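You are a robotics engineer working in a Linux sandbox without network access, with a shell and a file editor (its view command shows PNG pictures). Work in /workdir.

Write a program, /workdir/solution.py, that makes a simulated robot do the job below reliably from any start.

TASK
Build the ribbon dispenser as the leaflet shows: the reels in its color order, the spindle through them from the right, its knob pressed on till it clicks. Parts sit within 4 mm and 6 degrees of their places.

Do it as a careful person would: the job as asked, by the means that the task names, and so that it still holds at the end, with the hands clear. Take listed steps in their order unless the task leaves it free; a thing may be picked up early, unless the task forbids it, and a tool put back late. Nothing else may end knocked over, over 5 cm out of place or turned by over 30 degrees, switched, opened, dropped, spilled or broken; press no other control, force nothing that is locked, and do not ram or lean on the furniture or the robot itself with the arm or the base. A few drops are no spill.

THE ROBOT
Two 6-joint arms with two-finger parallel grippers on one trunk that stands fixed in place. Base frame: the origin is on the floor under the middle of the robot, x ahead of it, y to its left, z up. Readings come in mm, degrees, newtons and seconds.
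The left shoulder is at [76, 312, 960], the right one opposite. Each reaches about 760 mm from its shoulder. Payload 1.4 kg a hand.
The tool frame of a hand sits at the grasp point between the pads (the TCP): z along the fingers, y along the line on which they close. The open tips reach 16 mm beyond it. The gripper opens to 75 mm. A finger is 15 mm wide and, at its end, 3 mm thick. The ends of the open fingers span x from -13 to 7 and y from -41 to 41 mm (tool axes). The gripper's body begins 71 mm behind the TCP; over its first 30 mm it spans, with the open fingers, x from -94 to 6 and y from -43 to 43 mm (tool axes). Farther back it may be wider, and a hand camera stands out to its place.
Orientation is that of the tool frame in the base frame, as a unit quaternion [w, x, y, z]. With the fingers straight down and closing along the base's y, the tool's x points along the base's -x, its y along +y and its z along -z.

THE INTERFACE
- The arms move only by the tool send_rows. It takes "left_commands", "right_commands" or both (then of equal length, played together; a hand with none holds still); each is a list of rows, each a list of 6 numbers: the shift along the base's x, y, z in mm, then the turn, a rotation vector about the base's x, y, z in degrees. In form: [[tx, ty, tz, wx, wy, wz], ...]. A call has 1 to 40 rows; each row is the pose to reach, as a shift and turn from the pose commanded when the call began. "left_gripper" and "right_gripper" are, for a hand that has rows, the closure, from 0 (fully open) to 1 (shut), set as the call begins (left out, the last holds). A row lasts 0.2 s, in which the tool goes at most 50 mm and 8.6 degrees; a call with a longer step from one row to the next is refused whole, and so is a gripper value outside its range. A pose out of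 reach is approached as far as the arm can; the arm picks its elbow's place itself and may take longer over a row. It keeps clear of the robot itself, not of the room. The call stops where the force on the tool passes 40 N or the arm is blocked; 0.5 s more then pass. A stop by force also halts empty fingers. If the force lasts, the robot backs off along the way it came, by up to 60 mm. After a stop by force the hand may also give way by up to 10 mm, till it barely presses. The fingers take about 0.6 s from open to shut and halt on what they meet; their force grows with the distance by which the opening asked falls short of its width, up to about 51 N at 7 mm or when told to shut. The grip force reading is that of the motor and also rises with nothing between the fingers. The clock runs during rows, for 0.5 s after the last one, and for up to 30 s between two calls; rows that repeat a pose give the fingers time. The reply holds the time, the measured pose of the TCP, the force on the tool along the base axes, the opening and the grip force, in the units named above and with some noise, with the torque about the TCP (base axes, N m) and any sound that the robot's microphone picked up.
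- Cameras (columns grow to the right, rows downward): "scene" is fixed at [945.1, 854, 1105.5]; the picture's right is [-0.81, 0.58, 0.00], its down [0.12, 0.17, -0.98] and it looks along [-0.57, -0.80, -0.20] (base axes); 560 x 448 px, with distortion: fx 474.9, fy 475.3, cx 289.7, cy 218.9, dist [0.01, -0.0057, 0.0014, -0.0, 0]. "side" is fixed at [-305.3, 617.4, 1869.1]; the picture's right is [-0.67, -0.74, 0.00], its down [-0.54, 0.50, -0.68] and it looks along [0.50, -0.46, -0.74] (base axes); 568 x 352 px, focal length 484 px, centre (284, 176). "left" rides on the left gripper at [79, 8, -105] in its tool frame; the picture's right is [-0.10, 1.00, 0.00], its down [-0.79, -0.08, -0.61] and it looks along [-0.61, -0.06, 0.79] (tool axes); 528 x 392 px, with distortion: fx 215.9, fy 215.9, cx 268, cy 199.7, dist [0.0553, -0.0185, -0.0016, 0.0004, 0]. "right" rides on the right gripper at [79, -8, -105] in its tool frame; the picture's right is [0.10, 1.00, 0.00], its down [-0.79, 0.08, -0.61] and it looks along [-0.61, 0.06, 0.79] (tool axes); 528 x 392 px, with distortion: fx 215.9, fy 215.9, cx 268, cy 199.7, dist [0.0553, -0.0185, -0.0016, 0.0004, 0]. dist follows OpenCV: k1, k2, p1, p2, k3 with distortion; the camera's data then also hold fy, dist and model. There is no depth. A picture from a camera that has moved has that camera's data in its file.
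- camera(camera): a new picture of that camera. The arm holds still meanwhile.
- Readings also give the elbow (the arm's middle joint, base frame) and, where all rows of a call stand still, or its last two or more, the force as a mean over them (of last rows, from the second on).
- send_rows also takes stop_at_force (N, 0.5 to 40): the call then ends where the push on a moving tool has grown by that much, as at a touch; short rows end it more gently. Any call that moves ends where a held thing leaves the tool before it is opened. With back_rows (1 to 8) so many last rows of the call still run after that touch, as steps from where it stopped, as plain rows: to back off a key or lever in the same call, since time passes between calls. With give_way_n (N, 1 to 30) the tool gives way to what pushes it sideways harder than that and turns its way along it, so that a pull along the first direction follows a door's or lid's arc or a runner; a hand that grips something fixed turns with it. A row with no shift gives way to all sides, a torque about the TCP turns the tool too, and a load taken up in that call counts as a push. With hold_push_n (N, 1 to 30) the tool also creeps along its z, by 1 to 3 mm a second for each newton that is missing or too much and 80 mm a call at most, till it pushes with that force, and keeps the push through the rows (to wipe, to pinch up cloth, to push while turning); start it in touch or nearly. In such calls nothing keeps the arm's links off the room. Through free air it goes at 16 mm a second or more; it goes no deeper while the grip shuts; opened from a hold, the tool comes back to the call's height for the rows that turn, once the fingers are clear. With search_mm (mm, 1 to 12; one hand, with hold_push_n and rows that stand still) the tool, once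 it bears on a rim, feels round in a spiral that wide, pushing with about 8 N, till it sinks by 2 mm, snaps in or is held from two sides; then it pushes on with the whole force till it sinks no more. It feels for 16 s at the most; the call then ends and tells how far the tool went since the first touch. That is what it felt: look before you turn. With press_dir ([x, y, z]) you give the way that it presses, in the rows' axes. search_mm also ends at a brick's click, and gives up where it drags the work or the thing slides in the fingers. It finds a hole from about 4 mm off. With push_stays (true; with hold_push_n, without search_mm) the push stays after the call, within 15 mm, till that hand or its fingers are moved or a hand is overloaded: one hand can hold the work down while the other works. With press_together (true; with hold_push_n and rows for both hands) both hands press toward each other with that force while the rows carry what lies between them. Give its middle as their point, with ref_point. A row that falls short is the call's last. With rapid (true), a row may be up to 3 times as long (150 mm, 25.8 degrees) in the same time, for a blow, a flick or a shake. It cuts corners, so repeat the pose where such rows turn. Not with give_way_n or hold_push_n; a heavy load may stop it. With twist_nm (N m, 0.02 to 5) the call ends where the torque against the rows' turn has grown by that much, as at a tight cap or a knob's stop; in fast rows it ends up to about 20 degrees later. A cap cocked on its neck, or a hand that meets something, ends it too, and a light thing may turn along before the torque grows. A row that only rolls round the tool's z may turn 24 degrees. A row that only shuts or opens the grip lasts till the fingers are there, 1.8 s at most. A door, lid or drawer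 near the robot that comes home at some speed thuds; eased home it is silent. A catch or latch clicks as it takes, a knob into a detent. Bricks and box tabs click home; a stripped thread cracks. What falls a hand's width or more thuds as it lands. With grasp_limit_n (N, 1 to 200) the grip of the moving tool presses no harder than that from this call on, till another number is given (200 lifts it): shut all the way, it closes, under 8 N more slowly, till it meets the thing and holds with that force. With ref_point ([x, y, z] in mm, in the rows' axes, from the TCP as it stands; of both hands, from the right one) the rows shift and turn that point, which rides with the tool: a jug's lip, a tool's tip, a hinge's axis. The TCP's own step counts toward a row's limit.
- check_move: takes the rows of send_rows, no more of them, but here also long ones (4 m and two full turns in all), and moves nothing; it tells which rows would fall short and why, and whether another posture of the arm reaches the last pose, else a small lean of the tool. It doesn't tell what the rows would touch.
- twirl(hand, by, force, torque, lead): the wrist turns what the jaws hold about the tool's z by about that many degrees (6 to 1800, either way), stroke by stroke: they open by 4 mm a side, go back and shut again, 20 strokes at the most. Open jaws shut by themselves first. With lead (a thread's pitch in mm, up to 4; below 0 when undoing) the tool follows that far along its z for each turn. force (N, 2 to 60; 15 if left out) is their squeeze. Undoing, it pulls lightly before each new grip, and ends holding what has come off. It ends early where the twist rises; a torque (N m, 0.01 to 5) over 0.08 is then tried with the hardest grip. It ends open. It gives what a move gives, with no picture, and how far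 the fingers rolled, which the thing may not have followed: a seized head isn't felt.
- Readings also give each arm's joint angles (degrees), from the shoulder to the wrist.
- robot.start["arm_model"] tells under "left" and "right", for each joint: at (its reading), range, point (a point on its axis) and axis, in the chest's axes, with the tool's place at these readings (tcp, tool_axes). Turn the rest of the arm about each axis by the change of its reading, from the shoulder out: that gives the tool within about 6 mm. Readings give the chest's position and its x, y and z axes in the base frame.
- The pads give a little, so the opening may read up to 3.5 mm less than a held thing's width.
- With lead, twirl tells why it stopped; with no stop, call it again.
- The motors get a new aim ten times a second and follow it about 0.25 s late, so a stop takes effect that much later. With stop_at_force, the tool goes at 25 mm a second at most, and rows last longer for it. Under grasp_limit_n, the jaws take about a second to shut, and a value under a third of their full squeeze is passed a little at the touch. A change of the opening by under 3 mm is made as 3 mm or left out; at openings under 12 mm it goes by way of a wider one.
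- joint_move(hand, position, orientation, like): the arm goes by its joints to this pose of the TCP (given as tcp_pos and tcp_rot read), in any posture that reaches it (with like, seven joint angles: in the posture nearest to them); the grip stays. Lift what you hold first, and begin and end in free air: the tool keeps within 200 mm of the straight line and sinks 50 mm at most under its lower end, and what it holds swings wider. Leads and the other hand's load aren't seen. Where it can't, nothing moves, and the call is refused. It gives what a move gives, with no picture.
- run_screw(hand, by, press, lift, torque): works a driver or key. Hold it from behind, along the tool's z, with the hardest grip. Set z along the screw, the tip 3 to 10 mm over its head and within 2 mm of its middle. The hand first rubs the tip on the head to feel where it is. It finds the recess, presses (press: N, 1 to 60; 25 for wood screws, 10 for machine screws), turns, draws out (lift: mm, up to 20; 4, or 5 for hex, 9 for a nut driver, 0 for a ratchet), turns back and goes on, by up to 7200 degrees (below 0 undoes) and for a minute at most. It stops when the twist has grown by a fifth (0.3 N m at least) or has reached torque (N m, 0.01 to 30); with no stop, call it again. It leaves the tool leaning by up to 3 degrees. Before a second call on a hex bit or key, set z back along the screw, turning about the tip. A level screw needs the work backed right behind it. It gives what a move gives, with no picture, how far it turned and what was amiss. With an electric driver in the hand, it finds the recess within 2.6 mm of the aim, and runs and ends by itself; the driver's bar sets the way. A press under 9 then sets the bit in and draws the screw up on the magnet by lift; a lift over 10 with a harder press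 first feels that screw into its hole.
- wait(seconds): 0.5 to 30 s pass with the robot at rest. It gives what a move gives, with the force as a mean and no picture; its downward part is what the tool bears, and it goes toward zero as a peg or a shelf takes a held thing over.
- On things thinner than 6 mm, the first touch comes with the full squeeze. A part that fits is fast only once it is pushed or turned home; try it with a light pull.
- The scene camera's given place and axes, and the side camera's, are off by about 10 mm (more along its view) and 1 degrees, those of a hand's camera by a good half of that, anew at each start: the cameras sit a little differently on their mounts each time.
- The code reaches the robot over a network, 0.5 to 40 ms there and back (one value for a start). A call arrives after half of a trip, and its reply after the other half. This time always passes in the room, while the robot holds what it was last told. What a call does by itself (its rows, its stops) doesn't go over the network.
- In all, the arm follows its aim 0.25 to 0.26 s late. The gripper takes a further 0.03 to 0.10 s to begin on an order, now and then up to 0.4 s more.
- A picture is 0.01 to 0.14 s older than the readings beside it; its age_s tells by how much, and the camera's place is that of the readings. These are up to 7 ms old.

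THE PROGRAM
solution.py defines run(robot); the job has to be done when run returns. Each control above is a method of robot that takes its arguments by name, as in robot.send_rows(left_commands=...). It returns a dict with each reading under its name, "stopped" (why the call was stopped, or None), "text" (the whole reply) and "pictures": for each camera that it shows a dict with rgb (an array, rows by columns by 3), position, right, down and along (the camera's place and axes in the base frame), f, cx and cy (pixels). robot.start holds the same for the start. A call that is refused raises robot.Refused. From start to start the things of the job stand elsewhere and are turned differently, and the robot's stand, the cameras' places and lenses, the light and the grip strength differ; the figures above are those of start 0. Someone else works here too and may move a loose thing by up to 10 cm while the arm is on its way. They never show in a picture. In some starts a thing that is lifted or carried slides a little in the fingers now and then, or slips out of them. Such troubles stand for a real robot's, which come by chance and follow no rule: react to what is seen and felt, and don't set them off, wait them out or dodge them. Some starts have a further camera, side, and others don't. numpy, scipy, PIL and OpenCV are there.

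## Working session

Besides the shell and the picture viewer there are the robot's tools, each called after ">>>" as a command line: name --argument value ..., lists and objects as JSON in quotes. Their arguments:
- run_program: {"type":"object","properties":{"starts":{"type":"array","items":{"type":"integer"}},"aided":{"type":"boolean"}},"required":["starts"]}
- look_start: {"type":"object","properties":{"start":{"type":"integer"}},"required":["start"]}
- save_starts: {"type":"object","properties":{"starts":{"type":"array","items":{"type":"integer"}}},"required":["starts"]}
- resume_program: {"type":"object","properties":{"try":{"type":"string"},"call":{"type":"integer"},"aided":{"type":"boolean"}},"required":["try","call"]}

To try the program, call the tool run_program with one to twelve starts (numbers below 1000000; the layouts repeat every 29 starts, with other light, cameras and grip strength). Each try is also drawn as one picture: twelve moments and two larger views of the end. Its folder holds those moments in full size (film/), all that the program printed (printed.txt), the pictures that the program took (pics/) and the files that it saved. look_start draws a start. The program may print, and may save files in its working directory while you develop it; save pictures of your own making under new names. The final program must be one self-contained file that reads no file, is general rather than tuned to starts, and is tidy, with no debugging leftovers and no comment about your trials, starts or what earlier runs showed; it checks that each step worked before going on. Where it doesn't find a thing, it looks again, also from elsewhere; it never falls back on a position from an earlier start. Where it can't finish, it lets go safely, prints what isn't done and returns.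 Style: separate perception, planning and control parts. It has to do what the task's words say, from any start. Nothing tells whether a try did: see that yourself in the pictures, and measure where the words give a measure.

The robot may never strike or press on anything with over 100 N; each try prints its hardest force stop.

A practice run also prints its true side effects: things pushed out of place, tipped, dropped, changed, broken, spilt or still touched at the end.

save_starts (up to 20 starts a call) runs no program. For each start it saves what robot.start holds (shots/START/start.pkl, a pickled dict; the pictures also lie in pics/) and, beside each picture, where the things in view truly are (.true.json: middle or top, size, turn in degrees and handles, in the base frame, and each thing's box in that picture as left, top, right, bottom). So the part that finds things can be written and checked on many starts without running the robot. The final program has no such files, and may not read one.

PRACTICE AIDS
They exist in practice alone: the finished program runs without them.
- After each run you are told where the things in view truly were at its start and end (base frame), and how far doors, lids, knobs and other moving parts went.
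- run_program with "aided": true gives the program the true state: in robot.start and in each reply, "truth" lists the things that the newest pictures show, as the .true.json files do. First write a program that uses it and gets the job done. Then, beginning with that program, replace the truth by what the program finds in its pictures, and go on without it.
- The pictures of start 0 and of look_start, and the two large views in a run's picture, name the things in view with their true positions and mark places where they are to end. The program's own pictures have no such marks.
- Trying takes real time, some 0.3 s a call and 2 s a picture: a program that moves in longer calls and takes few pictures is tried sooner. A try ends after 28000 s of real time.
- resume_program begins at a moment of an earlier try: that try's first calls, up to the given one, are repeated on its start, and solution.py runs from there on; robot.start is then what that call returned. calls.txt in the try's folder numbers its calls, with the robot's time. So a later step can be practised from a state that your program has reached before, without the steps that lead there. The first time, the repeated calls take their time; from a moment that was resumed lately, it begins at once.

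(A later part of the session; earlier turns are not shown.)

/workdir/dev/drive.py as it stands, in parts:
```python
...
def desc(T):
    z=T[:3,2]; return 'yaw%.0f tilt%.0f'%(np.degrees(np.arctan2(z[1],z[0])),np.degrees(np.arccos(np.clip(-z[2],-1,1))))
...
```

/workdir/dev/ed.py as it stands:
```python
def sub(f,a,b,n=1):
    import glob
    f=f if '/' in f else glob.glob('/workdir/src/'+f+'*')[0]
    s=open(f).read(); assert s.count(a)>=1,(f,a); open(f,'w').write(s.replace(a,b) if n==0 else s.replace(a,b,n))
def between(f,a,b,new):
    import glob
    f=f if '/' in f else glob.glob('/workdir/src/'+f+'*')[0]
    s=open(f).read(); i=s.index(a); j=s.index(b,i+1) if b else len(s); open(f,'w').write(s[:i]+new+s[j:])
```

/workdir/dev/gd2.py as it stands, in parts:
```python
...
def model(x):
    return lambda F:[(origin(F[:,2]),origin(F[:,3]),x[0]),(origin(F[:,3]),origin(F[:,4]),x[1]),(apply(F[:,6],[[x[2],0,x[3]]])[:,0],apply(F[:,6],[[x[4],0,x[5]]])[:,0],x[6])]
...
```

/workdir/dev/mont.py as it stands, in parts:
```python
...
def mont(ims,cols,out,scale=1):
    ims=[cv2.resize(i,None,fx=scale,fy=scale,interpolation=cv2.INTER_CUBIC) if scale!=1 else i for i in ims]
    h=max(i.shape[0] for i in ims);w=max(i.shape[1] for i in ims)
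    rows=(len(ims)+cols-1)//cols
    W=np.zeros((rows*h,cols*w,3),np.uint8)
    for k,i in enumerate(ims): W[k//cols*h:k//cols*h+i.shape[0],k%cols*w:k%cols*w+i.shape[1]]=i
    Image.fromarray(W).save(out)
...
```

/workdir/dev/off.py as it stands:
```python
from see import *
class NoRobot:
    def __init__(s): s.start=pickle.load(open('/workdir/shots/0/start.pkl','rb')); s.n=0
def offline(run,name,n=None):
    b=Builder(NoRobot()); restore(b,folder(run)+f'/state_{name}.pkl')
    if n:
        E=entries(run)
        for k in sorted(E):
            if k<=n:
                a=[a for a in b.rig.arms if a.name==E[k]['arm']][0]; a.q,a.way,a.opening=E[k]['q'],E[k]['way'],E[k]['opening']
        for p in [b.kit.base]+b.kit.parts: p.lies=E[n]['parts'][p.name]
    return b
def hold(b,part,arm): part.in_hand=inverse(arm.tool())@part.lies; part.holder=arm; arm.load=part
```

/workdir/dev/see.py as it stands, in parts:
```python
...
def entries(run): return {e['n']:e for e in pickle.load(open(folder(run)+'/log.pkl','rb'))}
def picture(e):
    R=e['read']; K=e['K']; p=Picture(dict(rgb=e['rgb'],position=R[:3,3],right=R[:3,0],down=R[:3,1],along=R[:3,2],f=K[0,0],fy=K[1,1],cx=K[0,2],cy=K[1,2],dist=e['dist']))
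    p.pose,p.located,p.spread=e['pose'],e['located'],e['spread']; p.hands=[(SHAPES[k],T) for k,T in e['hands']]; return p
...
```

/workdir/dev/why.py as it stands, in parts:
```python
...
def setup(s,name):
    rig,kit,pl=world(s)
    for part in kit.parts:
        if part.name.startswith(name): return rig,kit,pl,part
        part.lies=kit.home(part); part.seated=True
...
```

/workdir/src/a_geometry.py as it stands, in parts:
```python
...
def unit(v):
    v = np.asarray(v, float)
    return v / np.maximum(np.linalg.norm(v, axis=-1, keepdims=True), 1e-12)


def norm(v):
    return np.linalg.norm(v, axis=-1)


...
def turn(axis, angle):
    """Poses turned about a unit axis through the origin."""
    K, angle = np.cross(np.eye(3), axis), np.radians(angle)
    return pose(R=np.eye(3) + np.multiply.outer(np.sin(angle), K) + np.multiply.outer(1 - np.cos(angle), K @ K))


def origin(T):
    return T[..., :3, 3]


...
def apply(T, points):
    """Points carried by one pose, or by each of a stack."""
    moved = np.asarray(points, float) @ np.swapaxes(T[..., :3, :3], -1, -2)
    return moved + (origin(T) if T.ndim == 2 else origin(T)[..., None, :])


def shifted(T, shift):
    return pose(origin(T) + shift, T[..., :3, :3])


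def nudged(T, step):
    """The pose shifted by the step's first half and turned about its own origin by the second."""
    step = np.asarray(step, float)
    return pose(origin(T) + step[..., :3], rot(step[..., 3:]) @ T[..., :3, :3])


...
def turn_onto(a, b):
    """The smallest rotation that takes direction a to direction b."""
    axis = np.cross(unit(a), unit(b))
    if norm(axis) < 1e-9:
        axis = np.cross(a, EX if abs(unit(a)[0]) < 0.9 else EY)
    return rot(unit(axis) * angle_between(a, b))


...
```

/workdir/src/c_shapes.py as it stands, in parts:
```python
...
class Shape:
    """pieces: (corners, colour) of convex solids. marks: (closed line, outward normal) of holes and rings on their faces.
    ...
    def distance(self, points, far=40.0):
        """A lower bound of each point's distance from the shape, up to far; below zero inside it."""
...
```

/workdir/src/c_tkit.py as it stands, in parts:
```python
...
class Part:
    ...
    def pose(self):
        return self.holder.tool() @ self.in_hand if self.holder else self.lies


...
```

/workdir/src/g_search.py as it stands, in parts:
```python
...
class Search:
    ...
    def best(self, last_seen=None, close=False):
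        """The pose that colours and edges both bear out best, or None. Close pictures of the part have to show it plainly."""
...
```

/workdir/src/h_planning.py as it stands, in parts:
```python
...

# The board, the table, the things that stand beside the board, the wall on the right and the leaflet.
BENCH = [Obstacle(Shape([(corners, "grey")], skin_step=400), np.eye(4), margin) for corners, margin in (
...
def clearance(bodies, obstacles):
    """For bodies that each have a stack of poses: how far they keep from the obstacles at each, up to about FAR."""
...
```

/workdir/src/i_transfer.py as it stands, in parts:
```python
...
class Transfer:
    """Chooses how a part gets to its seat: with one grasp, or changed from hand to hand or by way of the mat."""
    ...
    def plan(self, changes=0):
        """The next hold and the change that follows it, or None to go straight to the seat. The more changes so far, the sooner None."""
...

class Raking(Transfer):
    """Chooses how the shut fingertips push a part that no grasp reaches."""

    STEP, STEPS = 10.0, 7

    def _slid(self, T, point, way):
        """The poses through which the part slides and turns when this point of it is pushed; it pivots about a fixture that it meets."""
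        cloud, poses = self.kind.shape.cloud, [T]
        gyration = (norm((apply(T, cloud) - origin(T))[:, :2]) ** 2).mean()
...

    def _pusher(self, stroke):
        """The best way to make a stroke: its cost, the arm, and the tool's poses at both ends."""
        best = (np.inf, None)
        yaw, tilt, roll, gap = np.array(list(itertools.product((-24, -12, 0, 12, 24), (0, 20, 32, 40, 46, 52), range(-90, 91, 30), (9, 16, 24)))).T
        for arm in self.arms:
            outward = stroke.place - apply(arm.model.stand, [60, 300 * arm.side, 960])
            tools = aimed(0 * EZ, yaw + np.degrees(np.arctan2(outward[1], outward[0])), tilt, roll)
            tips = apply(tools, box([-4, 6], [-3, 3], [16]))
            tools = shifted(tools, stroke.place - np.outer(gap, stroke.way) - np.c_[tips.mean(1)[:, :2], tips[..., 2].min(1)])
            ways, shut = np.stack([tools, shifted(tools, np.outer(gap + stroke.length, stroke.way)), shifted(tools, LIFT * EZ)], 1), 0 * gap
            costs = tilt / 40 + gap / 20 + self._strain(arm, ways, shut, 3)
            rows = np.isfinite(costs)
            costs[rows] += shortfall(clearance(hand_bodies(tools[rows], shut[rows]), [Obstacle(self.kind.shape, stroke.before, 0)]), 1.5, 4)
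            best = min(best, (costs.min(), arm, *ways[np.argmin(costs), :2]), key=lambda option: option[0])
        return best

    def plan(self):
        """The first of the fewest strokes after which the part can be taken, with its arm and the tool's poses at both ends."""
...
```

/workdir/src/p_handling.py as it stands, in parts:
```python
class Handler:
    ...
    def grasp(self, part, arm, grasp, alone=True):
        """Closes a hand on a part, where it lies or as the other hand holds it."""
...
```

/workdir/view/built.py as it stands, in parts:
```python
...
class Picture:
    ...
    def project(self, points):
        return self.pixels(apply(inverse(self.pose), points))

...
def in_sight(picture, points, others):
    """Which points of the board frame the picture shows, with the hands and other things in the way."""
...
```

>>> run_program --starts '[22,20,16,10,19,0,6,9,17,18]' --aided true

```text
start 22: the program ran to its end; ended at 1118 s after 580 calls; force stops 0; side effects: none; picture: runs/038_start22/film.png
truly, at the start (base frame, mm): dispenser base middle [505.0, -90.0, 771.0], turned -90.0 degrees; end post middle [555.0, 110.0, 799.0], turned -90.0 degrees; end post middle [555.0, 190.0, 799.0], turned -90.0 degrees; ribbon reel middle [465.0, -310.0, 760.0], turned 90.0 degrees; ribbon reel middle [420.0, 263.0, 760.0], turned 50.0 degrees; ribbon reel middle [455.0, -474.0, 760.0], turned -155.0 degrees; ribbon reel middle [323.0, 74.0, 760.0], turned 18.0 degrees; ribbon reel middle [481.0, 180.0, 760.0], turned -84.0 degrees; reel spindle middle [359.0, -95.0, 765.0], turned -180.0 degrees; top rail middle [560.0, -431.0, 763.0], turned -101.0 degrees; spindle knob middle [373.0, -365.0, 759.0], turned -84.0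 degrees; ribbon dispenser board middle [465.0, -90.0, 752.0], turned -90.0 degrees
truly, at the end (base frame, mm): dispenser base middle [505.0, -90.0, 771.0], turned -90.0 degrees; end post middle [505.0, -172.0, 805.0], turned -90.0 degrees; end post middle [505.0, -8.0, 805.0], turned -90.0 degrees; ribbon reel middle [505.0, -34.0, 803.0], turned 0.0 degrees; ribbon reel middle [505.0, -61.0, 802.0], turned -180.0 degrees; ribbon reel middle [505.0, -89.0, 802.0], turned 0.0 degrees; ribbon reel middle [505.0, -117.0, 802.0], turned -180.0 degrees; ribbon reel middle [505.0, -145.0, 802.0], turned 0.0 degrees; reel spindle middle [505.0, -93.0, 802.0], turned -180.0 degrees; top rail middle [505.0, -89.0, 849.0], turned 90.0 degrees; spindle knob middle [505.0, 9.0, 802.0], turned -180.0 degrees; ribbon dispenser board middle [465.0, -90.0, 752.0], turned -90.0 degrees
red reel: the red reel is 77 mm and 0 degrees from where it was
calls 580 pictures 140 real 886
seated: ['rig', 'lef', 'red', 'yel', 'blu', 'pin', 'gre', 'spi', 'kno', 'top']

start 20: the program ran to its end; ended at 1226 s after 638 calls; force stops 0; side effects: none; picture: runs/038_start20/film.png
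truly, at the start (base frame, mm): dispenser base middle [555.0, 10.0, 771.0], turned -90.0 degrees; end post middle [605.0, 210.0, 799.0], turned -90.0 degrees; end post middle [605.0, 290.0, 799.0], turned -90.0 degrees; ribbon reel middle [515.0, -210.0, 760.0], turned 90.0 degrees; ribbon reel middle [422.0, 346.0, 760.0], turned 93.0 degrees; ribbon reel middle [485.0, -365.0, 760.0], turned -95.0 degrees; ribbon reel middle [457.0, 161.0, 760.0], turned 75.0 degrees; ribbon reel middle [504.0, 280.0, 760.0], turned -91.0 degrees; reel spindle middle [409.0, 4.0, 765.0], turned -180.0 degrees; top rail middle [635.0, -227.0, 763.0], turned 66.0 degrees; spindle knob middle [442.0, -224.0, 759.0], turned 69.0 degrees; ribbon dispenser board middle [515.0, 10.0, 752.0], turned -90.0 degrees
truly, at the end (base frame, mm): dispenser base middle [555.0, 10.0, 771.0], turned -90.0 degrees; end post middle [555.0, -72.0, 805.0], turned -90.0 degrees; end post middle [555.0, 92.0, 805.0], turned -90.0 degrees; ribbon reel middle [555.0, 66.0, 802.0], turned 0.0 degrees; ribbon reel middle [555.0, 39.0, 802.0], turned 0.0 degrees; ribbon reel middle [555.0, 11.0, 802.0], turned 180.0 degrees; ribbon reel middle [555.0, -17.0, 802.0], turned 180.0 degrees; ribbon reel middle [555.0, -47.0, 802.0], turned 180.0 degrees; reel spindle middle [555.0, 6.0, 802.0], turned -180.0 degrees; top rail middle [556.0, 10.0, 849.0], turned 90.0 degrees; spindle knob middle [555.0, 109.0, 802.0], turned -180.0 degrees
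red reel: the red reel can't be seated as it is held
blue reel: the blue reel is 78 mm and 0 degrees from where it was
   [292] stopped in row 7 (right hand): the held thing left the tool; the commanded pose is now the measured one
blue reel: a move ended early (stopped in row 7 (right hand): the held thing left the tool; the commanded pose is now the measured one)
calls 638 pictures 150 real 970
seated: ['rig', 'lef', 'red', 'yel', 'blu', 'pin', 'gre', 'spi', 'kno', 'top']

start 16: the program ran to its end; ended at 972 s after 517 calls; force stops 0; side effects: none; picture: runs/038_start16/film.png
truly, at the start (base frame, mm): dispenser base middle [455.0, 10.0, 771.0], turned -90.0 degrees; end post middle [505.0, 210.0, 799.0], turned -90.0 degrees; end post middle [505.0, 290.0, 799.0], turned -90.0 degrees; ribbon reel middle [435.0, -202.0, 760.0], turned -82.0 degrees; ribbon reel middle [341.0, 356.0, 760.0], turned -91.0 degrees; ribbon reel middle [482.0, -371.0, 760.0], turned 139.0 degrees; ribbon reel middle [370.0, 170.0, 760.0], turned -59.0 degrees; ribbon reel middle [403.0, 279.0, 760.0], turned 16.0 degrees; reel spindle middle [309.0, 5.0, 765.0], turned -180.0 degrees; top rail middle [563.0, -159.0, 755.0], turned 96.0 degrees; spindle knob middle [358.0, -242.0, 759.0], turned 158.0 degrees
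truly, at the end (base frame, mm): dispenser base middle [455.0, 11.0, 771.0], turned -90.0 degrees; end post middle [455.0, -71.0, 805.0], turned -90.0 degrees; end post middle [455.0, 93.0, 805.0], turned -90.0 degrees; ribbon reel middle [455.0, 67.0, 802.0], turned -180.0 degrees; ribbon reel middle [455.0, 39.0, 802.0], turned -180.0 degrees; ribbon reel middle [455.0, 11.0, 802.0], turned -180.0 degrees; ribbon reel middle [455.0, -17.0, 802.0], turned -180.0 degrees; ribbon reel middle [455.0, -44.0, 802.0], turned -180.0 degrees; reel spindle middle [455.0, 7.0, 802.0], turned -180.0 degrees; top rail middle [455.0, 10.0, 849.0], turned 90.0 degrees; spindle knob middle [455.0, 110.0, 802.0], turned 0.0 degrees
calls 517 pictures 132 real 823
seated: ['rig', 'lef', 'red', 'yel', 'blu', 'pin', 'gre', 'spi', 'kno', 'top']

start 10: the program ran to its end; ended at 1063 s after 550 calls; force stops 0; side effects: none; picture: runs/038_start10/film.png
truly, at the start (base frame, mm): dispenser base middle [498.0, -133.0, 771.0], turned -90.0 degrees; end post middle [548.0, 67.0, 799.0], turned -90.0 degrees; end post middle [548.0, 147.0, 799.0], turned -90.0 degrees; ribbon reel middle [488.0, -318.0, 760.0], turned 82.0 degrees; ribbon reel middle [426.0, 266.0, 760.0], turned 103.0 degrees; ribbon reel middle [473.0, -437.0, 760.0], turned 158.0 degrees; ribbon reel middle [343.0, 100.0, 760.0], turned -169.0 degrees; ribbon reel middle [453.0, 117.0, 760.0], turned -122.0 degrees; reel spindle middle [352.0, -138.0, 765.0], turned 180.0 degrees; top rail middle [617.0, -449.0, 756.0], turned 133.0 degrees; spindle knob middle [390.0, -340.0, 759.0], turned -74.0 degrees
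truly, at the end (base frame, mm): dispenser base middle [498.0, -133.0, 771.0], turned -90.0 degrees; end post middle [497.0, -215.0, 805.0], turned -90.0 degrees; end post middle [498.0, -51.0, 805.0], turned -90.0 degrees; ribbon reel middle [498.0, -76.0, 802.0], turned 0.0 degrees; ribbon reel middle [498.0, -105.0, 802.0], turned 180.0 degrees; ribbon reel middle [498.0, -133.0, 802.0], turned 180.0 degrees; ribbon reel middle [497.0, -160.0, 802.0], turned 180.0 degrees; ribbon reel middle [497.0, -189.0, 802.0], turned 0.0 degrees; reel spindle middle [497.0, -137.0, 802.0], turned 180.0 degrees; top rail middle [498.0, -133.0, 849.0], turned -90.0 degrees; spindle knob middle [498.0, -34.0, 802.0], turned 0.0 degrees; ribbon dispenser board middle [458.0, -133.0, 752.0], turned -90.0 degrees
calls 550 pictures 137 real 876
seated: ['rig', 'lef', 'red', 'yel', 'blu', 'pin', 'gre', 'spi', 'kno', 'top']

start 19: the program ran to its end; ended at 1417 s after 716 calls; force stops 0; side effects: none; picture: runs/038_start19/film.png
truly, at the start (base frame, mm): dispenser base middle [555.0, -40.0, 771.0], turned -90.0 degrees; end post middle [605.0, 160.0, 799.0], turned -90.0 degrees; end post middle [605.0, 240.0, 799.0], turned -90.0 degrees; ribbon reel middle [519.0, -270.0, 760.0], turned -53.0 degrees; ribbon reel middle [419.0, 314.0, 760.0], turned -78.0 degrees; ribbon reel middle [527.0, -371.0, 760.0], turned 81.0 degrees; ribbon reel middle [474.0, 121.0, 760.0], turned 65.0 degrees; ribbon reel middle [510.0, 210.0, 760.0], turned -122.0 degrees; reel spindle middle [409.0, -46.0, 765.0], turned -180.0 degrees; top rail middle [718.0, -296.0, 756.0], turned 172.0 degrees; spindle knob middle [375.0, -289.0, 759.0], turned -160.0 degrees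; ribbon dispenser board middle [515.0, -40.0, 752.0], turned -90.0 degrees
truly, at the end (base frame, mm): dispenser base middle [555.0, -40.0, 771.0], turned -90.0 degrees; end post middle [555.0, -122.0, 805.0], turned -90.0 degrees; end post middle [555.0, 42.0, 805.0], turned -90.0 degrees; ribbon reel middle [555.0, 16.0, 803.0], turned -180.0 degrees; ribbon reel middle [555.0, -12.0, 802.0], turned -180.0 degrees; ribbon reel middle [555.0, -40.0, 802.0], turned -180.0 degrees; ribbon reel middle [555.0, -68.0, 802.0], turned 0.0 degrees; ribbon reel middle [555.0, -96.0, 802.0], turned -180.0 degrees; reel spindle middle [555.0, -44.0, 802.0], turned -180.0 degrees; top rail middle [555.0, -40.0, 849.0], turned -90.0 degrees; spindle knob middle [555.0, 58.0, 802.0], turned 0.0 degrees
right post: the right post can't be seated as it is held
yellow reel: the yellow reel is not where it was
calls 716 pictures 176 real 1032
seated: ['rig', 'lef', 'red', 'yel', 'blu', 'pin', 'gre', 'spi', 'kno', 'top']

start 0: the program ran to its end; ended at 1070 s after 556 calls; force stops 0; side effects: none; picture: runs/038_start0/film.png
truly, at the start (base frame, mm): dispenser base middle [555.0, -37.0, 771.0], turned -91.0 degrees; end post middle [607.0, 163.0, 799.0], turned -91.0 degrees; end post middle [607.0, 243.0, 799.0], turned -91.0 degrees; ribbon reel middle [538.0, -253.0, 760.0], turned -142.0 degrees; ribbon reel middle [434.0, 304.0, 760.0], turned -18.0 degrees; ribbon reel middle [497.0, -377.0, 760.0], turned -14.0 degrees; ribbon reel middle [393.0, 164.0, 760.0], turned 178.0 degrees; ribbon reel middle [519.0, 195.0, 760.0], turned 43.0 degrees; reel spindle middle [409.0, -41.0, 765.0], turned 179.0 degrees; top rail middle [680.0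, -376.0, 753.0], turned 81.0 degrees; spindle knob middle [360.0, -240.0, 759.0], turned -75.0 degrees
truly, at the end (base frame, mm): dispenser base middle [555.0, -37.0, 771.0], turned -91.0 degrees; end post middle [554.0, -119.0, 805.0], turned -91.0 degrees; end post middle [555.0, 45.0, 805.0], turned -90.0 degrees; ribbon reel middle [555.0, 20.0, 802.0], turned 179.0 degrees; ribbon reel middle [555.0, -9.0, 803.0], turned -2.0 degrees; ribbon reel middle [555.0, -36.0, 802.0], turned -1.0 degrees; ribbon reel middle [554.0, -65.0, 802.0], turned 179.0 degrees; ribbon reel middle [554.0, -93.0, 803.0], turned 179.0 degrees; reel spindle middle [554.0, -40.0, 802.0], turned 179.0 degrees; top rail middle [690.0, -410.0, 746.0], turned 88.0 degrees; spindle knob middle [555.0, 62.0, 802.0], turned -1.0 degrees
top rail: the top rail can't be reached
top rail: the top rail can't be reached
top rail: the top rail can't be reached
top rail: the top rail can't be reached
top rail: the top rail can't be reached
top rail: the top rail can't be reached
GIVEUP too many setbacks with the top rail
calls 556 pictures 135 real 864
seated: ['rig', 'lef', 'red', 'yel', 'blu', 'pin', 'gre', 'spi', 'kno']

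start 6: the program ran to its end; ended at 1181 s after 609 calls; force stops 0; side effects: none; picture: runs/038_start6/film.png
truly, at the start (base frame, mm): dispenser base middle [501.0, -133.0, 771.0], turned -90.0 degrees; end post middle [551.0, 67.0, 799.0], turned -90.0 degrees; end post middle [551.0, 147.0, 799.0], turned -90.0 degrees; ribbon reel middle [529.0, -317.0, 760.0], turned 47.0 degrees; ribbon reel middle [412.0, 205.0, 760.0], turned -108.0 degrees; ribbon reel middle [504.0, -511.0, 760.0], turned 65.0 degrees; ribbon reel middle [367.0, 31.0, 760.0], turned 28.0 degrees; ribbon reel middle [456.0, 117.0, 760.0], turned -122.0 degrees; reel spindle middle [355.0, -138.0, 765.0], turned 180.0 degrees; top rail middle [639.0, -478.0, 752.0], turned 105.0 degrees; spindle knob middle [376.0, -406.0, 759.0], turned -155.0 degrees; ribbon dispenser board middle [461.0, -133.0, 752.0], turned -90.0 degrees
truly, at the end (base frame, mm): dispenser base middle [501.0, -133.0, 771.0], turned -90.0 degrees; end post middle [501.0, -214.0, 805.0], turned -90.0 degrees; end post middle [501.0, -50.0, 805.0], turned -90.0 degrees; ribbon reel middle [501.0, -76.0, 802.0], turned 180.0 degrees; ribbon reel middle [501.0, -105.0, 803.0], turned -180.0 degrees; ribbon reel middle [501.0, -132.0, 802.0], turned 180.0 degrees; ribbon reel middle [501.0, -160.0, 802.0], turned 0.0 degrees; ribbon reel middle [501.0, -188.0, 802.0], turned 0.0 degrees; reel spindle middle [501.0, -136.0, 802.0], turned -180.0 degrees; top rail middle [501.0, -132.0, 849.0], turned -90.0 degrees; spindle knob middle [501.0, -33.0, 802.0], turned -180.0 degrees; ribbon dispenser board middle [461.0, -133.0, 752.0], turned -90.0 degrees
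red reel: the red reel can't be seated as it is held
calls 609 pictures 148 real 936
seated: ['rig', 'lef', 'red', 'yel', 'blu', 'pin', 'gre', 'spi', 'kno', 'top']

start 9: the program ran to its end; ended at 1069 s after 533 calls; force stops 0; side effects: none; picture: runs/038_start9/film.png
truly, at the start (base frame, mm): dispenser base middle [555.0, -140.0, 771.0], turned -90.0 degrees; end post middle [605.0, 60.0, 799.0], turned -90.0 degrees; end post middle [605.0, 140.0, 799.0], turned -90.0 degrees; ribbon reel middle [546.0, -335.0, 760.0], turned 2.0 degrees; ribbon reel middle [472.0, 229.0, 760.0], turned -142.0 degrees; ribbon reel middle [563.0, -462.0, 760.0], turned -5.0 degrees; ribbon reel middle [378.0, 45.0, 760.0], turned -135.0 degrees; ribbon reel middle [510.0, 110.0, 760.0], turned -122.0 degrees; reel spindle middle [409.0, -145.0, 765.0], turned -180.0 degrees; top rail middle [691.0, -482.0, 753.0], turned -107.0 degrees; spindle knob middle [406.0, -425.0, 759.0], turned 161.0 degrees
truly, at the end (base frame, mm): dispenser base middle [555.0, -140.0, 771.0], turned -90.0 degrees; end post middle [555.0, -222.0, 805.0], turned -90.0 degrees; end post middle [555.0, -57.0, 805.0], turned -90.0 degrees; ribbon reel middle [555.0, -83.0, 802.0], turned -180.0 degrees; ribbon reel middle [555.0, -112.0, 802.0], turned 179.0 degrees; ribbon reel middle [555.0, -139.0, 803.0], turned -179.0 degrees; ribbon reel middle [555.0, -167.0, 802.0], turned -180.0 degrees; ribbon reel middle [555.0, -196.0, 802.0], turned 0.0 degrees; reel spindle middle [555.0, -143.0, 802.0], turned -180.0 degrees; top rail middle [765.0, -494.0, 746.0], turned -107.0 degrees; spindle knob middle [555.0, -41.0, 802.0], turned 0.0 degrees; ribbon dispenser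 board middle [515.0, -140.0, 752.0], turned -90.0 degrees
top rail: the top rail can't be reached
top rail: the top rail can't be reached
top rail: the top rail can't be reached
top rail: the top rail can't be reached
top rail: the top rail can't be reached
top rail: the top rail can't be reached
GIVEUP too many setbacks with the top rail
calls 533 pictures 130 real 881
seated: ['rig', 'lef', 'red', 'yel', 'blu', 'pin', 'gre', 'spi', 'kno']

start 17: the program ran to its end; ended at 1246 s after 649 calls; force stops 0; side effects: none; picture: runs/038_start17/film.png
truly, at the start (base frame, mm): dispenser base middle [555.0, -90.0, 771.0], turned -90.0 degrees; end post middle [605.0, 110.0, 799.0], turned -90.0 degrees; end post middle [605.0, 190.0, 799.0], turned -90.0 degrees; ribbon reel middle [540.0, -264.0, 760.0], turned 176.0 degrees; ribbon reel middle [444.0, 255.0, 760.0], turned -8.0 degrees; ribbon reel middle [545.0, -422.0, 760.0], turned -158.0 degrees; ribbon reel middle [379.0, 107.0, 760.0], turned 99.0 degrees; ribbon reel middle [510.0, 160.0, 760.0], turned -122.0 degrees; reel spindle middle [409.0, -95.0, 765.0], turned -180.0 degrees; top rail middle [637.0, -418.0, 763.0], turned -80.0 degrees; spindle knob middle [426.0, -306.0, 759.0], turned -134.0 degrees
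truly, at the end (base frame, mm): dispenser base middle [555.0, -90.0, 771.0], turned -90.0 degrees; end post middle [555.0, -171.0, 805.0], turned -90.0 degrees; end post middle [555.0, -8.0, 805.0], turned -90.0 degrees; ribbon reel middle [555.0, -33.0, 803.0], turned -180.0 degrees; ribbon reel middle [555.0, -62.0, 802.0], turned 0.0 degrees; ribbon reel middle [555.0, -89.0, 802.0], turned 0.0 degrees; ribbon reel middle [555.0, -117.0, 802.0], turned -180.0 degrees; ribbon reel middle [555.0, -145.0, 802.0], turned 0.0 degrees; reel spindle middle [555.0, -93.0, 802.0], turned -180.0 degrees; top rail middle [555.0, -90.0, 849.0], turned 90.0 degrees; spindle knob middle [555.0, 9.0, 802.0], turned -180.0 degrees
red reel: the red reel can't be seated as it is held
pink reel: no clear way is found for the right arm
calls 649 pictures 155 real 961
seated: ['rig', 'lef', 'red', 'yel', 'blu', 'pin', 'gre', 'spi', 'kno', 'top']

start 18: the program ran to its end; ended at 1129 s after 565 calls; force stops 0; side effects: none; picture: runs/038_start18/film.png
truly, at the start (base frame, mm): dispenser base middle [555.0, -90.0, 771.0], turned -90.0 degrees; end post middle [605.0, 110.0, 799.0], turned -90.0 degrees; end post middle [605.0, 190.0, 799.0], turned -90.0 degrees; ribbon reel middle [478.0, -277.0, 760.0], turned -169.0 degrees; ribbon reel middle [455.0, 306.0, 760.0], turned 95.0 degrees; ribbon reel middle [455.0, -472.0, 760.0], turned 4.0 degrees; ribbon reel middle [367.0, 145.0, 760.0], turned 8.0 degrees; ribbon reel middle [508.0, 176.0, 760.0], turned 100.0 degrees; reel spindle middle [409.0, -95.0, 765.0], turned -180.0 degrees; top rail middle [673.0, -353.0, 755.0], turned 89.0 degrees; spindle knob middle [359.0, -302.0, 759.0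], turned -31.0 degrees
truly, at the end (base frame, mm): dispenser base middle [555.0, -90.0, 771.0], turned -90.0 degrees; end post middle [555.0, -172.0, 805.0], turned -90.0 degrees; end post middle [555.0, -7.0, 805.0], turned -90.0 degrees; ribbon reel middle [555.0, -33.0, 802.0], turned -180.0 degrees; ribbon reel middle [555.0, -61.0, 803.0], turned 180.0 degrees; ribbon reel middle [555.0, -89.0, 802.0], turned 0.0 degrees; ribbon reel middle [555.0, -117.0, 802.0], turned 0.0 degrees; ribbon reel middle [555.0, -145.0, 802.0], turned -180.0 degrees; reel spindle middle [555.0, -93.0, 802.0], turned 180.0 degrees; top rail middle [691.0, -473.0, 746.0], turned 89.0 degrees; spindle knob middle [555.0, 9.0, 802.0], turned 0.0 degrees
top rail: the top rail can't be reached
top rail: the top rail can't be reached
top rail: the top rail can't be reached
top rail: the top rail can't be reached
top rail: the top rail can't be reached
top rail: the top rail can't be reached
GIVEUP too many setbacks with the top rail
calls 565 pictures 134 real 924
seated: ['rig', 'lef', 'red', 'yel', 'blu', 'pin', 'gre', 'spi', 'kno']
```

```bash
cd /workdir; for s in 0 9 18; do echo "== $s"; grep -n "top rail" runs/038_start$s/full.txt | head -2 | cut -c1-150; sed -n '/== saved 8/,$p' runs/038_start$s/full.txt | cut -c1-170 | head -24; done; cat dev/rk.py
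```

```text
== 0
2:   [40] top rail at [169.9 -338.2 2.1]
137:   [527] top rail moved [8.8 56.3 -0.1 -42.0 0.0 -173.9]
== saved 8 call 504 t 944 real 794
[513] RAKE right from [168.9 -337.5 3.2] at [183.6 -238.8 3.5] [-0.1 -1.0 0.0] 60.0 to [160.4 -396.9 3.2] turn -1
   [527] top rail moved [8.8 56.3 -0.1 -42.0 0.0 -173.9]
[527] RAKE right from [169.3 -340.5 3.1] at [180.3 -241.3 3.5] [-0.1 -1.0 0.0] 60.0 to [161.1 -399.5 3.1] turn 4
   [542] top rail moved [17.6 27.5 -6.1 -21.1 -2.3 -176.2]
top rail: the top rail can't be reached
top rail: the top rail can't be reached
top rail: the top rail can't be reached
top rail: the top rail can't be reached
top rail: the top rail can't be reached
top rail: the top rail can't be reached
top rail: the top rail can't be reached
top rail: the top rail can't be reached
GIVEUP too many setbacks with the top rail
calls 556 pictures 135 real 864
== 9
2:   [40] top rail at [174.3 -341.9 3.5]
129:   [507] top rail moved [1.8 -0.5 -0.5 -0.6 -2.0 0.5]
== saved 8 call 497 t 977 real 828
   [507] top rail moved [1.8 -0.5 -0.5 -0.6 -2.0 0.5]
[507] RAKE right from [176.2 -342.4 3.0] at [189.1 -348.1 3.5] [-1.0 0.3 0.0] 20.0 to [157.1 -336.3 3.0] turn -0
   [512] top rail NOT SURE
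   [512] top rail moved [73.4 -12.3 -6.0 -13.0 -0.2 -179.5]
top rail: the top rail is 72 mm and 8 degrees from where it was
   [519] look right NOT located 70 0.63
   [522] top rail moved [-0.4 0.7 -0.0 -0.0 -0.0 -180.0]
top rail: the top rail can't be reached
top rail: the top rail can't be reached
top rail: the top rail can't be reached
top rail: the top rail can't be reached
top rail: the top rail can't be reached
top rail: the top rail can't be reached
top rail: the top rail can't be reached
GIVEUP too many setbacks with the top rail
calls 533 pictures 130 real 881
== 18
2:   [40] top rail at [157.4 -263.0 6.0]
128:   [520] top rail moved [2.9 -0.7 -0.0 -0.0 -0.0 176.5]
== saved 8 call 494 t 924 real 787
[504] RAKE right from [157.7 -263.0 6.0] at [157.5 -163.0 3.5] [-0.0 -1.0 -0.0] 70.0 to [156.5 -332.6 6.0] turn 4
   [520] top rail moved [2.9 -0.7 -0.0 -0.0 -0.0 176.5]
[520] RAKE right from [159.4 -333.3 6.0] at [161.0 -233.3 3.5] [-0.0 -1.0 0.0] 30.0 to [159.4 -363.2 6.0] turn -1
   [536] top rail moved [11.9 -1.3 -3.9 -0.0 21.3 1.3]
[536] RAKE right from [171.3 -364.6 2.1] at [170.5 -264.6 3.5] [0.0 -1.0 0.0] 30.0 to [171.5 -394.6 2.1] turn 0
   [551] top rail moved [3.9 11.0 -5.1 33.1 0.1 175.9]
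top rail: the top rail can't be reached
top rail: the top rail can't be reached
top rail: the top rail can't be reached
top rail: the top rail can't be reached
top rail: the top rail can't be reached
top rail: the top rail can't be reached
top rail: the top rail can't be reached
top rail: the top rail can't be reached
GIVEUP too many setbacks with the top rail
calls 565 pictures 134 real 924
from why import *
from off import offline,entries
for s in sys.argv[1:]:
    if '_' in s: b=offline(s,'8',max(entries(s)) if s.startswith('035') else None); kit,pl,part=b.kit,b.planner,b.kit.rail
    else: rig,kit,pl,part=setup(int(s),'top')
    t0=time.time()
    yaw=lambda T:np.degrees(np.arctan2(T[1,1],T[0,1]))%180
    print(s,origin(part.lies).round(),'%.0f'%yaw(part.lies))
    for it in range(6):
        tr=Transfer(pl,part)
        try:
            hold,ch=tr.plan(); cost=hold.cost; print('   plan',hold.arm.name,desc(part.lies@hold.grasp.tool),bool(ch),'%.1f'%cost); break
        except OutOfReach: pass
        try: st,arm,a,b=Raking(pl,part).plan()
        except Setback as e: print(s,e); break
        print('  ',arm.name,'at',apply(inverse(part.lies),st.place).round(),'dir',st.way.round(1),st.length,desc(a),'->',origin(st.after).round(),'%.0f'%yaw(st.after),'%.0fs'%(time.time()-t0))
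        T=st.after; part.lies=pose([*origin(T)[:2],max(6,T[2,3])],frame(EZ,T[:3,1]))
```

```bash
cd /workdir; cat dev/why.py; cat > dev/t.py <<'E'
from why import *
for s in range(29):
    rig,kit,pl,part=setup(s,'top')
    T=part.lies; sh=apply(rig.arms[1].model.stand,[60,-300,960])
    ends=apply(T,[[0,100,0],[0,-100,0]])
    try: hold,ch=Transfer(pl,part).plan(); r='%s %s %.1f'%(hold.arm.name,desc(T@hold.grasp.tool),hold.cost)
    except OutOfReach: r='RAKE'
    print(s,'sh',sh[:2].round(),'c',origin(T).round(),'ends',ends.round().astype(int).tolist(),'roll %.0f'%np.degrees(np.arcsin(T[2,0])),r)
E
python3 dev/t.py
```

```text
from plan import *
def setup(s,name):
    rig,kit,pl=world(s)
    for part in kit.parts:
        if part.name.startswith(name): return rig,kit,pl,part
        part.lies=kit.home(part); part.seated=True
def report(tr,tag,ways_of,T,opening,grasps):
    gs=[g._replace(tool=a@g.tool) for g in grasps for a in tr.kind.symmetries]; tools=T@np.array([g.tool for g in gs]); ways=ways_of(tools)
    for arm in tr.arms:
        room=arm.model.room(ways).min(1); ok=np.flatnonzero(room>0)
        if not len(ok): print('  ',tag,arm.name,'room max %.1f'%room.max()); continue
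        cl=np.min([clearance(arm_bodies(arm,arm.model.joints_for(ways[ok,k]),np.array([opening(gs[i]) for i in ok])),tr.obstacles[arm]) for k in range(ways.shape[1])],0)
        best=np.argsort(-np.minimum(room[ok]/2,cl))[:3]
        print('  ',tag,arm.name,len(ok),' ; '.join('%s w%d r%.0f c%.1f'%(desc(tools[ok[i]]),gs[ok[i]].width,room[ok[i]],cl[i]) for i in best))
if __name__=='__main__':
  for s in map(int,sys.argv[2:]):
    rig,kit,pl,part=setup(s,sys.argv[1]); tr=Transfer(pl,part)
    print(s,'board',-origin(rig.arms[0].model.stand)[:2].round(),'yaw %.0f'%-rotvec(rig.arms[0].model.stand)[2],'part',origin(part.lies).round(),rotvec(part.lies).round())
    report(tr,'take',lambda t:np.stack([t,backed(t,STAND_OFF),shifted(t,tr.way_out())],1),part.lies,open_width,part.kind.grasps)
    report(tr,'seat',tr.seat_way,kit.home(part),lambda g:g.width+4,[g for g in part.kind.grasps if g.final])
0 sh [-450. -272.] c [ 171. -337.    4.] ends [[157, -436, 7], [184, -238, 1]] roll 14 RAKE
1 sh [-398. -358.] c [ 155. -309.    8.] ends [[253, -290, -2], [57, -328, 18]] roll -1 right y13 t34 1.5
2 sh [-455. -310.] c [ 197. -320.    4.] ends [[101, -294, 11], [293, -346, -3]] roll -0 right y-15 t46 4.8
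3 sh [-356. -353.] c [  97. -332.   14.] ends [[88, -432, 14], [106, -232, 14]] roll 0 right y85 t30 0.2
4 sh [-355. -260.] c [ 134. -310.   12.] ends [[100, -404, 19], [168, -216, 5]] roll 1 right y82 t6 0.0
5 sh [-355. -310.] c [ 171. -320.    9.] ends [[270, -307, 0], [72, -333, 18]] roll 13 right y-17 t28 0.9
6 sh [-401. -167.] c [ 178. -345.    3.] ends [[204, -442, -1], [152, -248, 7]] roll 9 RAKE
7 sh [-405. -260.] c [ 156. -275.    6.] ends [[57, -291, 6], [255, -259, 6]] roll 0 right y9 t40 0.5
8 sh [-510. -209.] c [ 153. -151.    6.] ends [[141, -52, 6], [165, -250, 6]] roll 0 RAKE
9 sh [-455. -160.] c [ 176. -342.    4.] ends [[205, -246, 0], [147, -438, 8]] roll -9 RAKE
10 sh [-398. -167.] c [ 159. -316.    7.] ends [[227, -389, -2], [91, -243, 16]] roll 3 right y-53 t25 0.8
11 sh [-352. -251.] c [ 134. -313.    6.] ends [[34, -314, 6], [234, -311, 6]] roll 0 right y0 t0 1.5
12 sh [-405. -210.] c [ 174. -279.    7.] ends [[79, -250, 16], [269, -308, -2]] roll 6 right y-8 t36 1.1
13 sh [-505. -260.] c [  75. -262.   11.] ends [[61, -361, 11], [89, -163, 11]] roll -21 right y-8 t21 2.8
14 sh [-459. -313.] c [ 168. -334.    9.] ends [[257, -290, 2], [79, -379, 16]] roll -17 right y42 t48 4.2
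15 sh [-405. -260.] c [ 116. -320.   13.] ends [[57, -239, 6], [175, -401, 20]] roll -1 right y-56 t34 0.2
16 sh [-355. -310.] c [ 148. -169.    6.] ends [[158, -268, 6], [138, -70, 6]] roll 0 right y96 t20 3.1
17 sh [-455. -210.] c [ 122. -328.   14.] ends [[105, -230, 14], [139, -426, 14]] roll 0 RAKE
18 sh [-455. -210.] c [ 158. -263.    6.] ends [[156, -363, 6], [160, -163, 6]] roll 0 RAKE
19 sh [-455. -260.] c [ 203. -256.    7.] ends [[302, -270, -2], [104, -242, 16]] roll -3 right y-5 t45 1.5
20 sh [-455. -310.] c [ 120. -237.   14.] ends [[79, -328, 14], [161, -146, 14]] roll 0 right y66 t40 0.5
21 sh [-355. -260.] c [ 193. -323.    3.] ends [[145, -410, 8], [241, -236, -2]] roll 4 right y66 t37 2.0
22 sh [-405. -210.] c [  95. -341.   14.] ends [[114, -243, 14], [76, -439, 14]] roll 0 right y-101 t30 1.1
23 sh [-355. -260.] c [ 167. -323.    5.] ends [[92, -257, 12], [242, -389, -2]] roll -4 right y-47 t36 0.8
24 sh [-505. -160.] c [ 188. -343.    8.] ends [[91, -322, 18], [285, -364, -2]] roll -1 right y-13 t44 1.1
25 sh [-453. -220.] c [ 150. -312.    6.] ends [[250, -323, 6], [51, -302, 6]] roll 0 right y-6 t40 0.5
26 sh [-455. -310.] c [ 137. -268.   13.] ends [[150, -367, 9], [124, -169, 17]] roll 16 RAKE
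27 sh [-395. -286.] c [ 189. -333.    4.] ends [[277, -287, -3], [101, -380, 11]] roll -1 right y29 t36 0.1
28 sh [-450. -258.] c [ 139. -325.   11.] ends [[42, -348, 17], [236, -302, 5]] roll -15 right y-4 t39 1.8
```

```bash
cd /workdir; cat > dev/t.py <<'E'
from off import *
ims=[]
runs=['038_start0','038_start18','038_start9','038_start6','038_start17','036_start8','036_start26','038_start22','037_start24','037_start14','037_start25','037_start28']
X,Y=np.meshgrid(np.arange(360,60,-1.),np.arange(-100,-480,-1.),indexing='ij')
pts=np.c_[X.ravel(),Y.ravel(),np.full(X.size,-9.)]
for r in runs:
    E=entries(r); best=None
    for n,e in E.items():
        if e['located'] and e['arm']=='right':
            p=picture(e); test=np.array([[x,y,-9] for x in(170,220,260) for y in(-160,-220,-280)],float)
            p.hands=p.hands[:3]
            if in_sight(p,test,[]).all():
                d=norm(origin(p.pose)-[200,-230,0])/(unit(origin(p.pose)-[200,-230,0])[2])
                if best is None or d<best[0]: best=(d,p,n)
    p=best[1]; uv=np.clip(np.nan_to_num(p.project(pts)),-9,2000).reshape(*X.shape,2).astype(np.float32)
    im=cv2.remap((255*(p.rgb/255.)**.8).astype(np.uint8),uv[...,0],uv[...,1],cv2.INTER_LINEAR)
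    for y in(-200,-250,-300): im[::3,-100-y]=(255,0,0)
    for x in(160,200,250): im[360-x,::3]=(255,0,0)
    ims.append(lab(np.ascontiguousarray(im[40:260,20:300]),r[4:]))
mont(ims,4,'/workdir/view/a.png')
E
python3 dev/t.py
```

```text
(no output)
```

View /workdir/view/a.png

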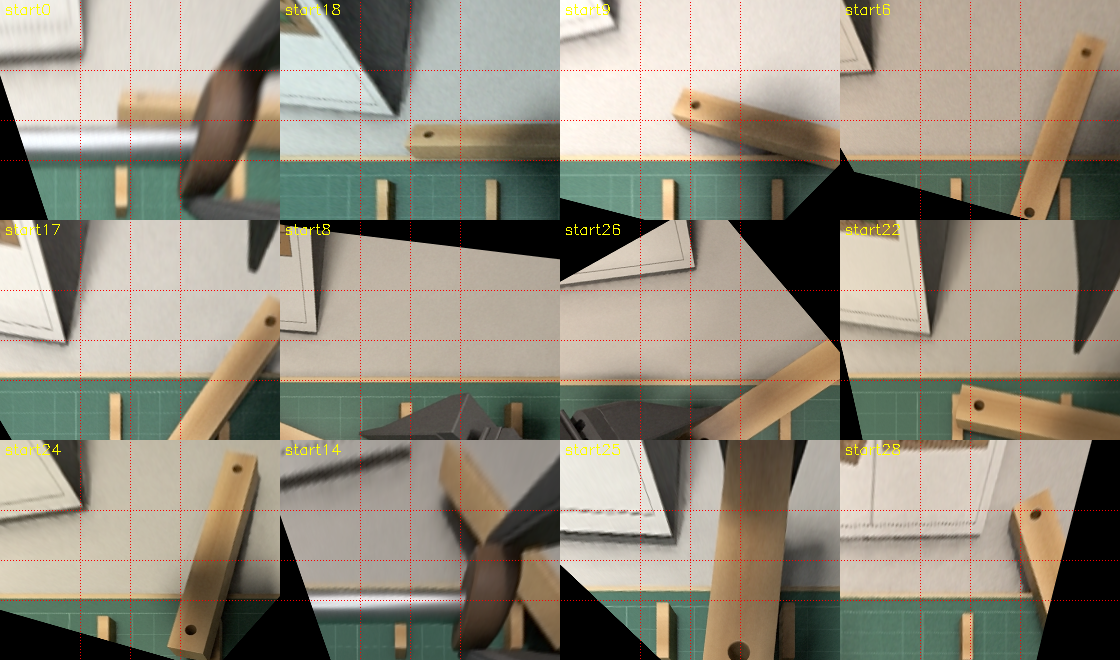

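```bash
cd /workdir; grep -n "MAT_HALF" src/*.py | head -5; cat > dev/t.py <<'E'
from ed import *
between('h_','# The board, the table','TRUNK =','''BOARD_HALF = np.array([160.0, 420.0])
BOARD, TABLE, TUB, PAPERS, WALL = (Shape([(box(*spans), "grey")], skin_step=400) for spans in (
    ([-160, 160], [-420, 420], [-60, 0]), ([-215, 900], [-900, 900], [-90, TABLE_TOP]), ([0, 500], [460, 900], [TABLE_TOP, 90]),
    ([230, 600], [-900, -480], [TABLE_TOP, 15]), ([-900, 900], [-900, -660], [-90, 900])))
BENCH = [Obstacle(shape, np.eye(4), margin) for shape, margin in ((BOARD, 0), (TABLE, 0), (TUB, 5), (PAPERS, 0), (WALL, 0), (LEAFLET, 3))]
''')
between('i_','class Raking(Transfer):','    def _pusher(','''def off_board(points):
    """How far points lie beyond the board's edges; below zero over it."""
    return (abs(points[..., :2]) - BOARD_HALF).max(-1)


class Raking(Transfer):
    """Chooses how the shut fingertips push a part that no grasp reaches."""

    STEP, STEPS = 10.0, 9

    def _levelled(self, T, floor):
        """The part's pose once it lies flat again, on the floor given or on what holds it higher."""
        up = T[:3, np.argmax(abs(T[2, :3]))]
        T = pose(origin(T), turn_onto(up * np.sign(up[2]), EZ) @ T[:3, :3])
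        return shifted(T, EZ * max(floor - apply(T, self.kind.shape.corners)[:, 2].min(), 0))

    def _slid(self, T, point, way, stops):
        """The poses through which the part slides and turns when this point of it is pushed; it pivots about a stop that it meets."""
        cloud, poses = self.kind.shape.cloud, [T]
        gyration = (norm((apply(T, cloud) - origin(T))[:, :2]) ** 2).mean()

        def gaps(at):
            return np.min([shape.distance(apply(at, cloud) + 4 * EZ, FAR) for shape in stops], 0)

        least = min(gaps(T).min() - 0.5, 0)
        for _ in range(self.STEPS):
            lever = np.cross(apply(T, point) - origin(T), way)[2]
            slide = self.STEP / (1 + lever ** 2 / gyration)
            free = nudged(T, np.r_[slide * way, 0, 0, np.degrees(slide * lever / gyration)])
            met = apply(T, cloud)[gaps(free) < least]
            levers = np.cross(apply(T, point) - met, way)[:, 2]
            if not len(met):
                T = free
            elif (levers > 35).all() or (levers < -35).all():
                k = np.argmin(abs(levers))
                T = pose(met[k]) @ turn(EZ, np.degrees(self.STEP / levers[k])) @ pose(-met[k]) @ T
            else:
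                break
            poses.append(T)
        return np.array(poses)

    def _safe_steps(self, poses, on_table):
        """Through how many of these poses the part may go: clear of other things, and gaining foothold on the board if it has little."""
        shape = self.kind.shape
        things = [Obstacle(other, at, 0) for other, at in self.kit.things(self.part) + [(TUB, np.eye(4)), (PAPERS, np.eye(4))] if other not in FIXTURES]
        gaps = clearance([Obstacle(shape, poses, 0)], things)
        foothold = -off_board(apply(poses, shape.corners)).min(1)
        gaining = on_table | (foothold > np.minimum(foothold[0] + 0.4 * self.STEP * np.arange(len(poses)), 40))
        return np.cumprod(((gaps > min(gaps[0] - 0.5, 5)) & gaining & (origin(poses)[:, 0] > -120))[1:]).sum()

    def _strokes(self, T):
        """Pushes on the sides of the part at a pose. Those cost more that take it into the room where the leaflet may stand."""
        shape, strokes = self.kind.shape, {}
        points, normals, cloud = apply(T, shape.skin), shape.normal @ T[:3, :3].T, apply(T, shape.cloud)
        on_table = off_board(cloud).min() > -3 and origin(T)[2] < 1 - shape.low[2] + TABLE_TOP / 2
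        flat = self._levelled(T, TABLE_TOP * on_table)
        for k in np.flatnonzero(abs(normals[:, 2]) < 0.5):
            way, beside, patch = -unit(normals[k] * [1, 1, 0]), (cloud - points[k]) * [1, 1, 0], tuple(np.r_[shape.skin[k] / 20, shape.normal[k]].round())
            top, across = cloud[norm(beside) < 9, 2].max(), np.cross(beside, way)[:, 2]
            if patch not in strokes and min(across.max(), -across.min()) > 10:
                poses, strokes[patch] = self._slid(flat, shape.skin[k], way, FIXTURES + [BOARD] * on_table), []
                depths = np.maximum.accumulate(-LEAFLET.distance(apply(poses, shape.corners) * [1, 1, 0] + 30 * EZ).min(1))
                for n in range(self._safe_steps(poses, on_table), 1, -2):
                    floor = TABLE_TOP * (off_board(points[k] + np.outer([-25, n * self.STEP], way)).min() > 12)
                    cost = max(floor + 11.5 - top, 0) / 2 + max(depths[n] - max(depths[0], 0), 0) / 4 + way[0] * np.sign(points[k, 0])
                    place = np.r_[points[k, :2], np.clip(top - 9, floor + 3.5, 10)]
                    strokes[patch] += [Stroke(T, poses[n], place, way, n * self.STEP, cost + self.planner.random.uniform(3, 4))] * (top > floor + 6.5)
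        return sum(strokes.values(), [])

''')
sub('i_','''strokes[patch] += [Stroke(T, poses[n], place, way, n * self.STEP, cost + self.planner.random.uniform(3, 4))] * (top > floor + 6.5)''','''if top > floor + 6.5:
                        strokes[patch].append(Stroke(T, poses[n], place, way, n * self.STEP, cost + self.planner.random.uniform(3, 4)))''')
sub('i_','''on_table = off_board(cloud).min() > -3 and origin(T)[2] < 1 - shape.low[2] + TABLE_TOP / 2
''','''on_table = bool(off_board(cloud).min() > -2)
''')
E
python3 dev/t.py; sed -i "s/part.lies=pose(\[\*origin(T)\[:2\],max(6,T\[2,3\])\],frame(EZ,T\[:3,1\]))/part.lies=T/; s/startswith('035')/startswith('03')/" dev/rk.py; python3 dev/rk.py 0 6 8 9 17 18 26 038_start0 038_start9 038_start18
```

```text
src/d_picture.py:11:MAT_HALF = np.array([154.0, 414.0])
src/d_picture.py:211:            costs.append([150 * np.mean(abs(green[:, k] + s * GRID) > MAT_HALF[k] + 2)
src/g_search.py:60:        points = points[(LEAFLET.distance(points) > 0) & ((points[:, 2] < 20) | (abs(points[:, :2]) < MAT_HALF).all(1))]
src/g_search.py:75:        floor = np.where((abs(points[..., :2]) < MAT_HALF + 6).all(-1), 0, TABLE_TOP)
src/g_search.py:239:    floor = 0 if (abs(apply(T, kind.shape.middle)[:2]) < MAT_HALF + 8).all() else TABLE_TOP
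0 [ 171. -337.    4.] 82
   right at [ -2. 100.  -2.] dir [ 0.1  1.  -0. ] 40.0 y-3 t32 -> [ 176. -297.    6.] 83 5s
   right at [-15. -12.  -2.] dir [-1.   0.1  0. ] 30.0 y-13 t32 -> [ 149. -293.    6.] 97 10s
   right at [15. 74. -3.] dir [ 1.   0.1 -0. ] 30.0 y-33 t32 -> [ 162. -286.    6.] 110 14s
   right at [15. 64. -3.] dir [ 0.9  0.3 -0. ] 90.0 y17 t46 -> [ 191. -250.    6.] 154 15s
   plan right y-26 t40 False 2.8
6 [ 178. -345.    3.] 105
   right at [-14. -67.   0.] dir [-1.  -0.3  0. ] 70.0 y1 t20 -> [ 165. -329.    6.] 160 1s
   plan right y-20 t40 False 0.5
8 [ 153. -151.    6.] 97
8 the top rail can't be reached
9 [ 176. -342.    4.] 73
   right at [ 16. -70.  -1.] dir [-1.   0.3  0. ] 90.0 y-46 t46 -> [ 157. -363.    6.] 0 1s
   plan right y0 t40 False 3.2
17 [ 122. -328.   14.] 100
   right at [15. 22. -4.] dir [-1.  -0.2 -0. ] 30.0 y-33 t32 -> [  96. -333.   14.] 109 1s
   plan right y-71 t30 False 0.2
18 [ 158. -263.    6.] 89
   right at [-15. -79.  -2.] dir [-1.  0. -0.] 70.0 y26 t40 -> [ 166. -236.    6.] 151 1s
   plan right y-29 t40 False 2.6
26 [ 137. -268.   13.] 98
   right at [-14.  10.  -1.] dir [-1.  -0.1  0. ] 90.0 y-21 t32 -> [  51. -281.   13.] 84 1s
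   plan right y84 t30 False 0.3
038_start0 [ 179. -372.   -3.] 89
   right at [-15.  85.  -2.] dir [-1.  0. -0.] 70.0 y-4 t40 -> [ 206. -433.   -3.] 3 1s
   plan right y3 t40 False 3.9
038_start9 [ 249. -354.   -3.] 73
038_start9 the top rail can't be reached
038_start18 [ 175. -384.   -3.] 89
   right at [ 15. -73.  -2.] dir [-1.  0.  0.] 70.0 y-9 t52 -> [ 194. -440.   -3.] 173 4s
   right at [15. -1. -3.] dir [0.1 1.  0. ] 50.0 y-33 t46 -> [ 200. -391.    6.] 172 5s
   plan right y-8 t40 False 2.0
```

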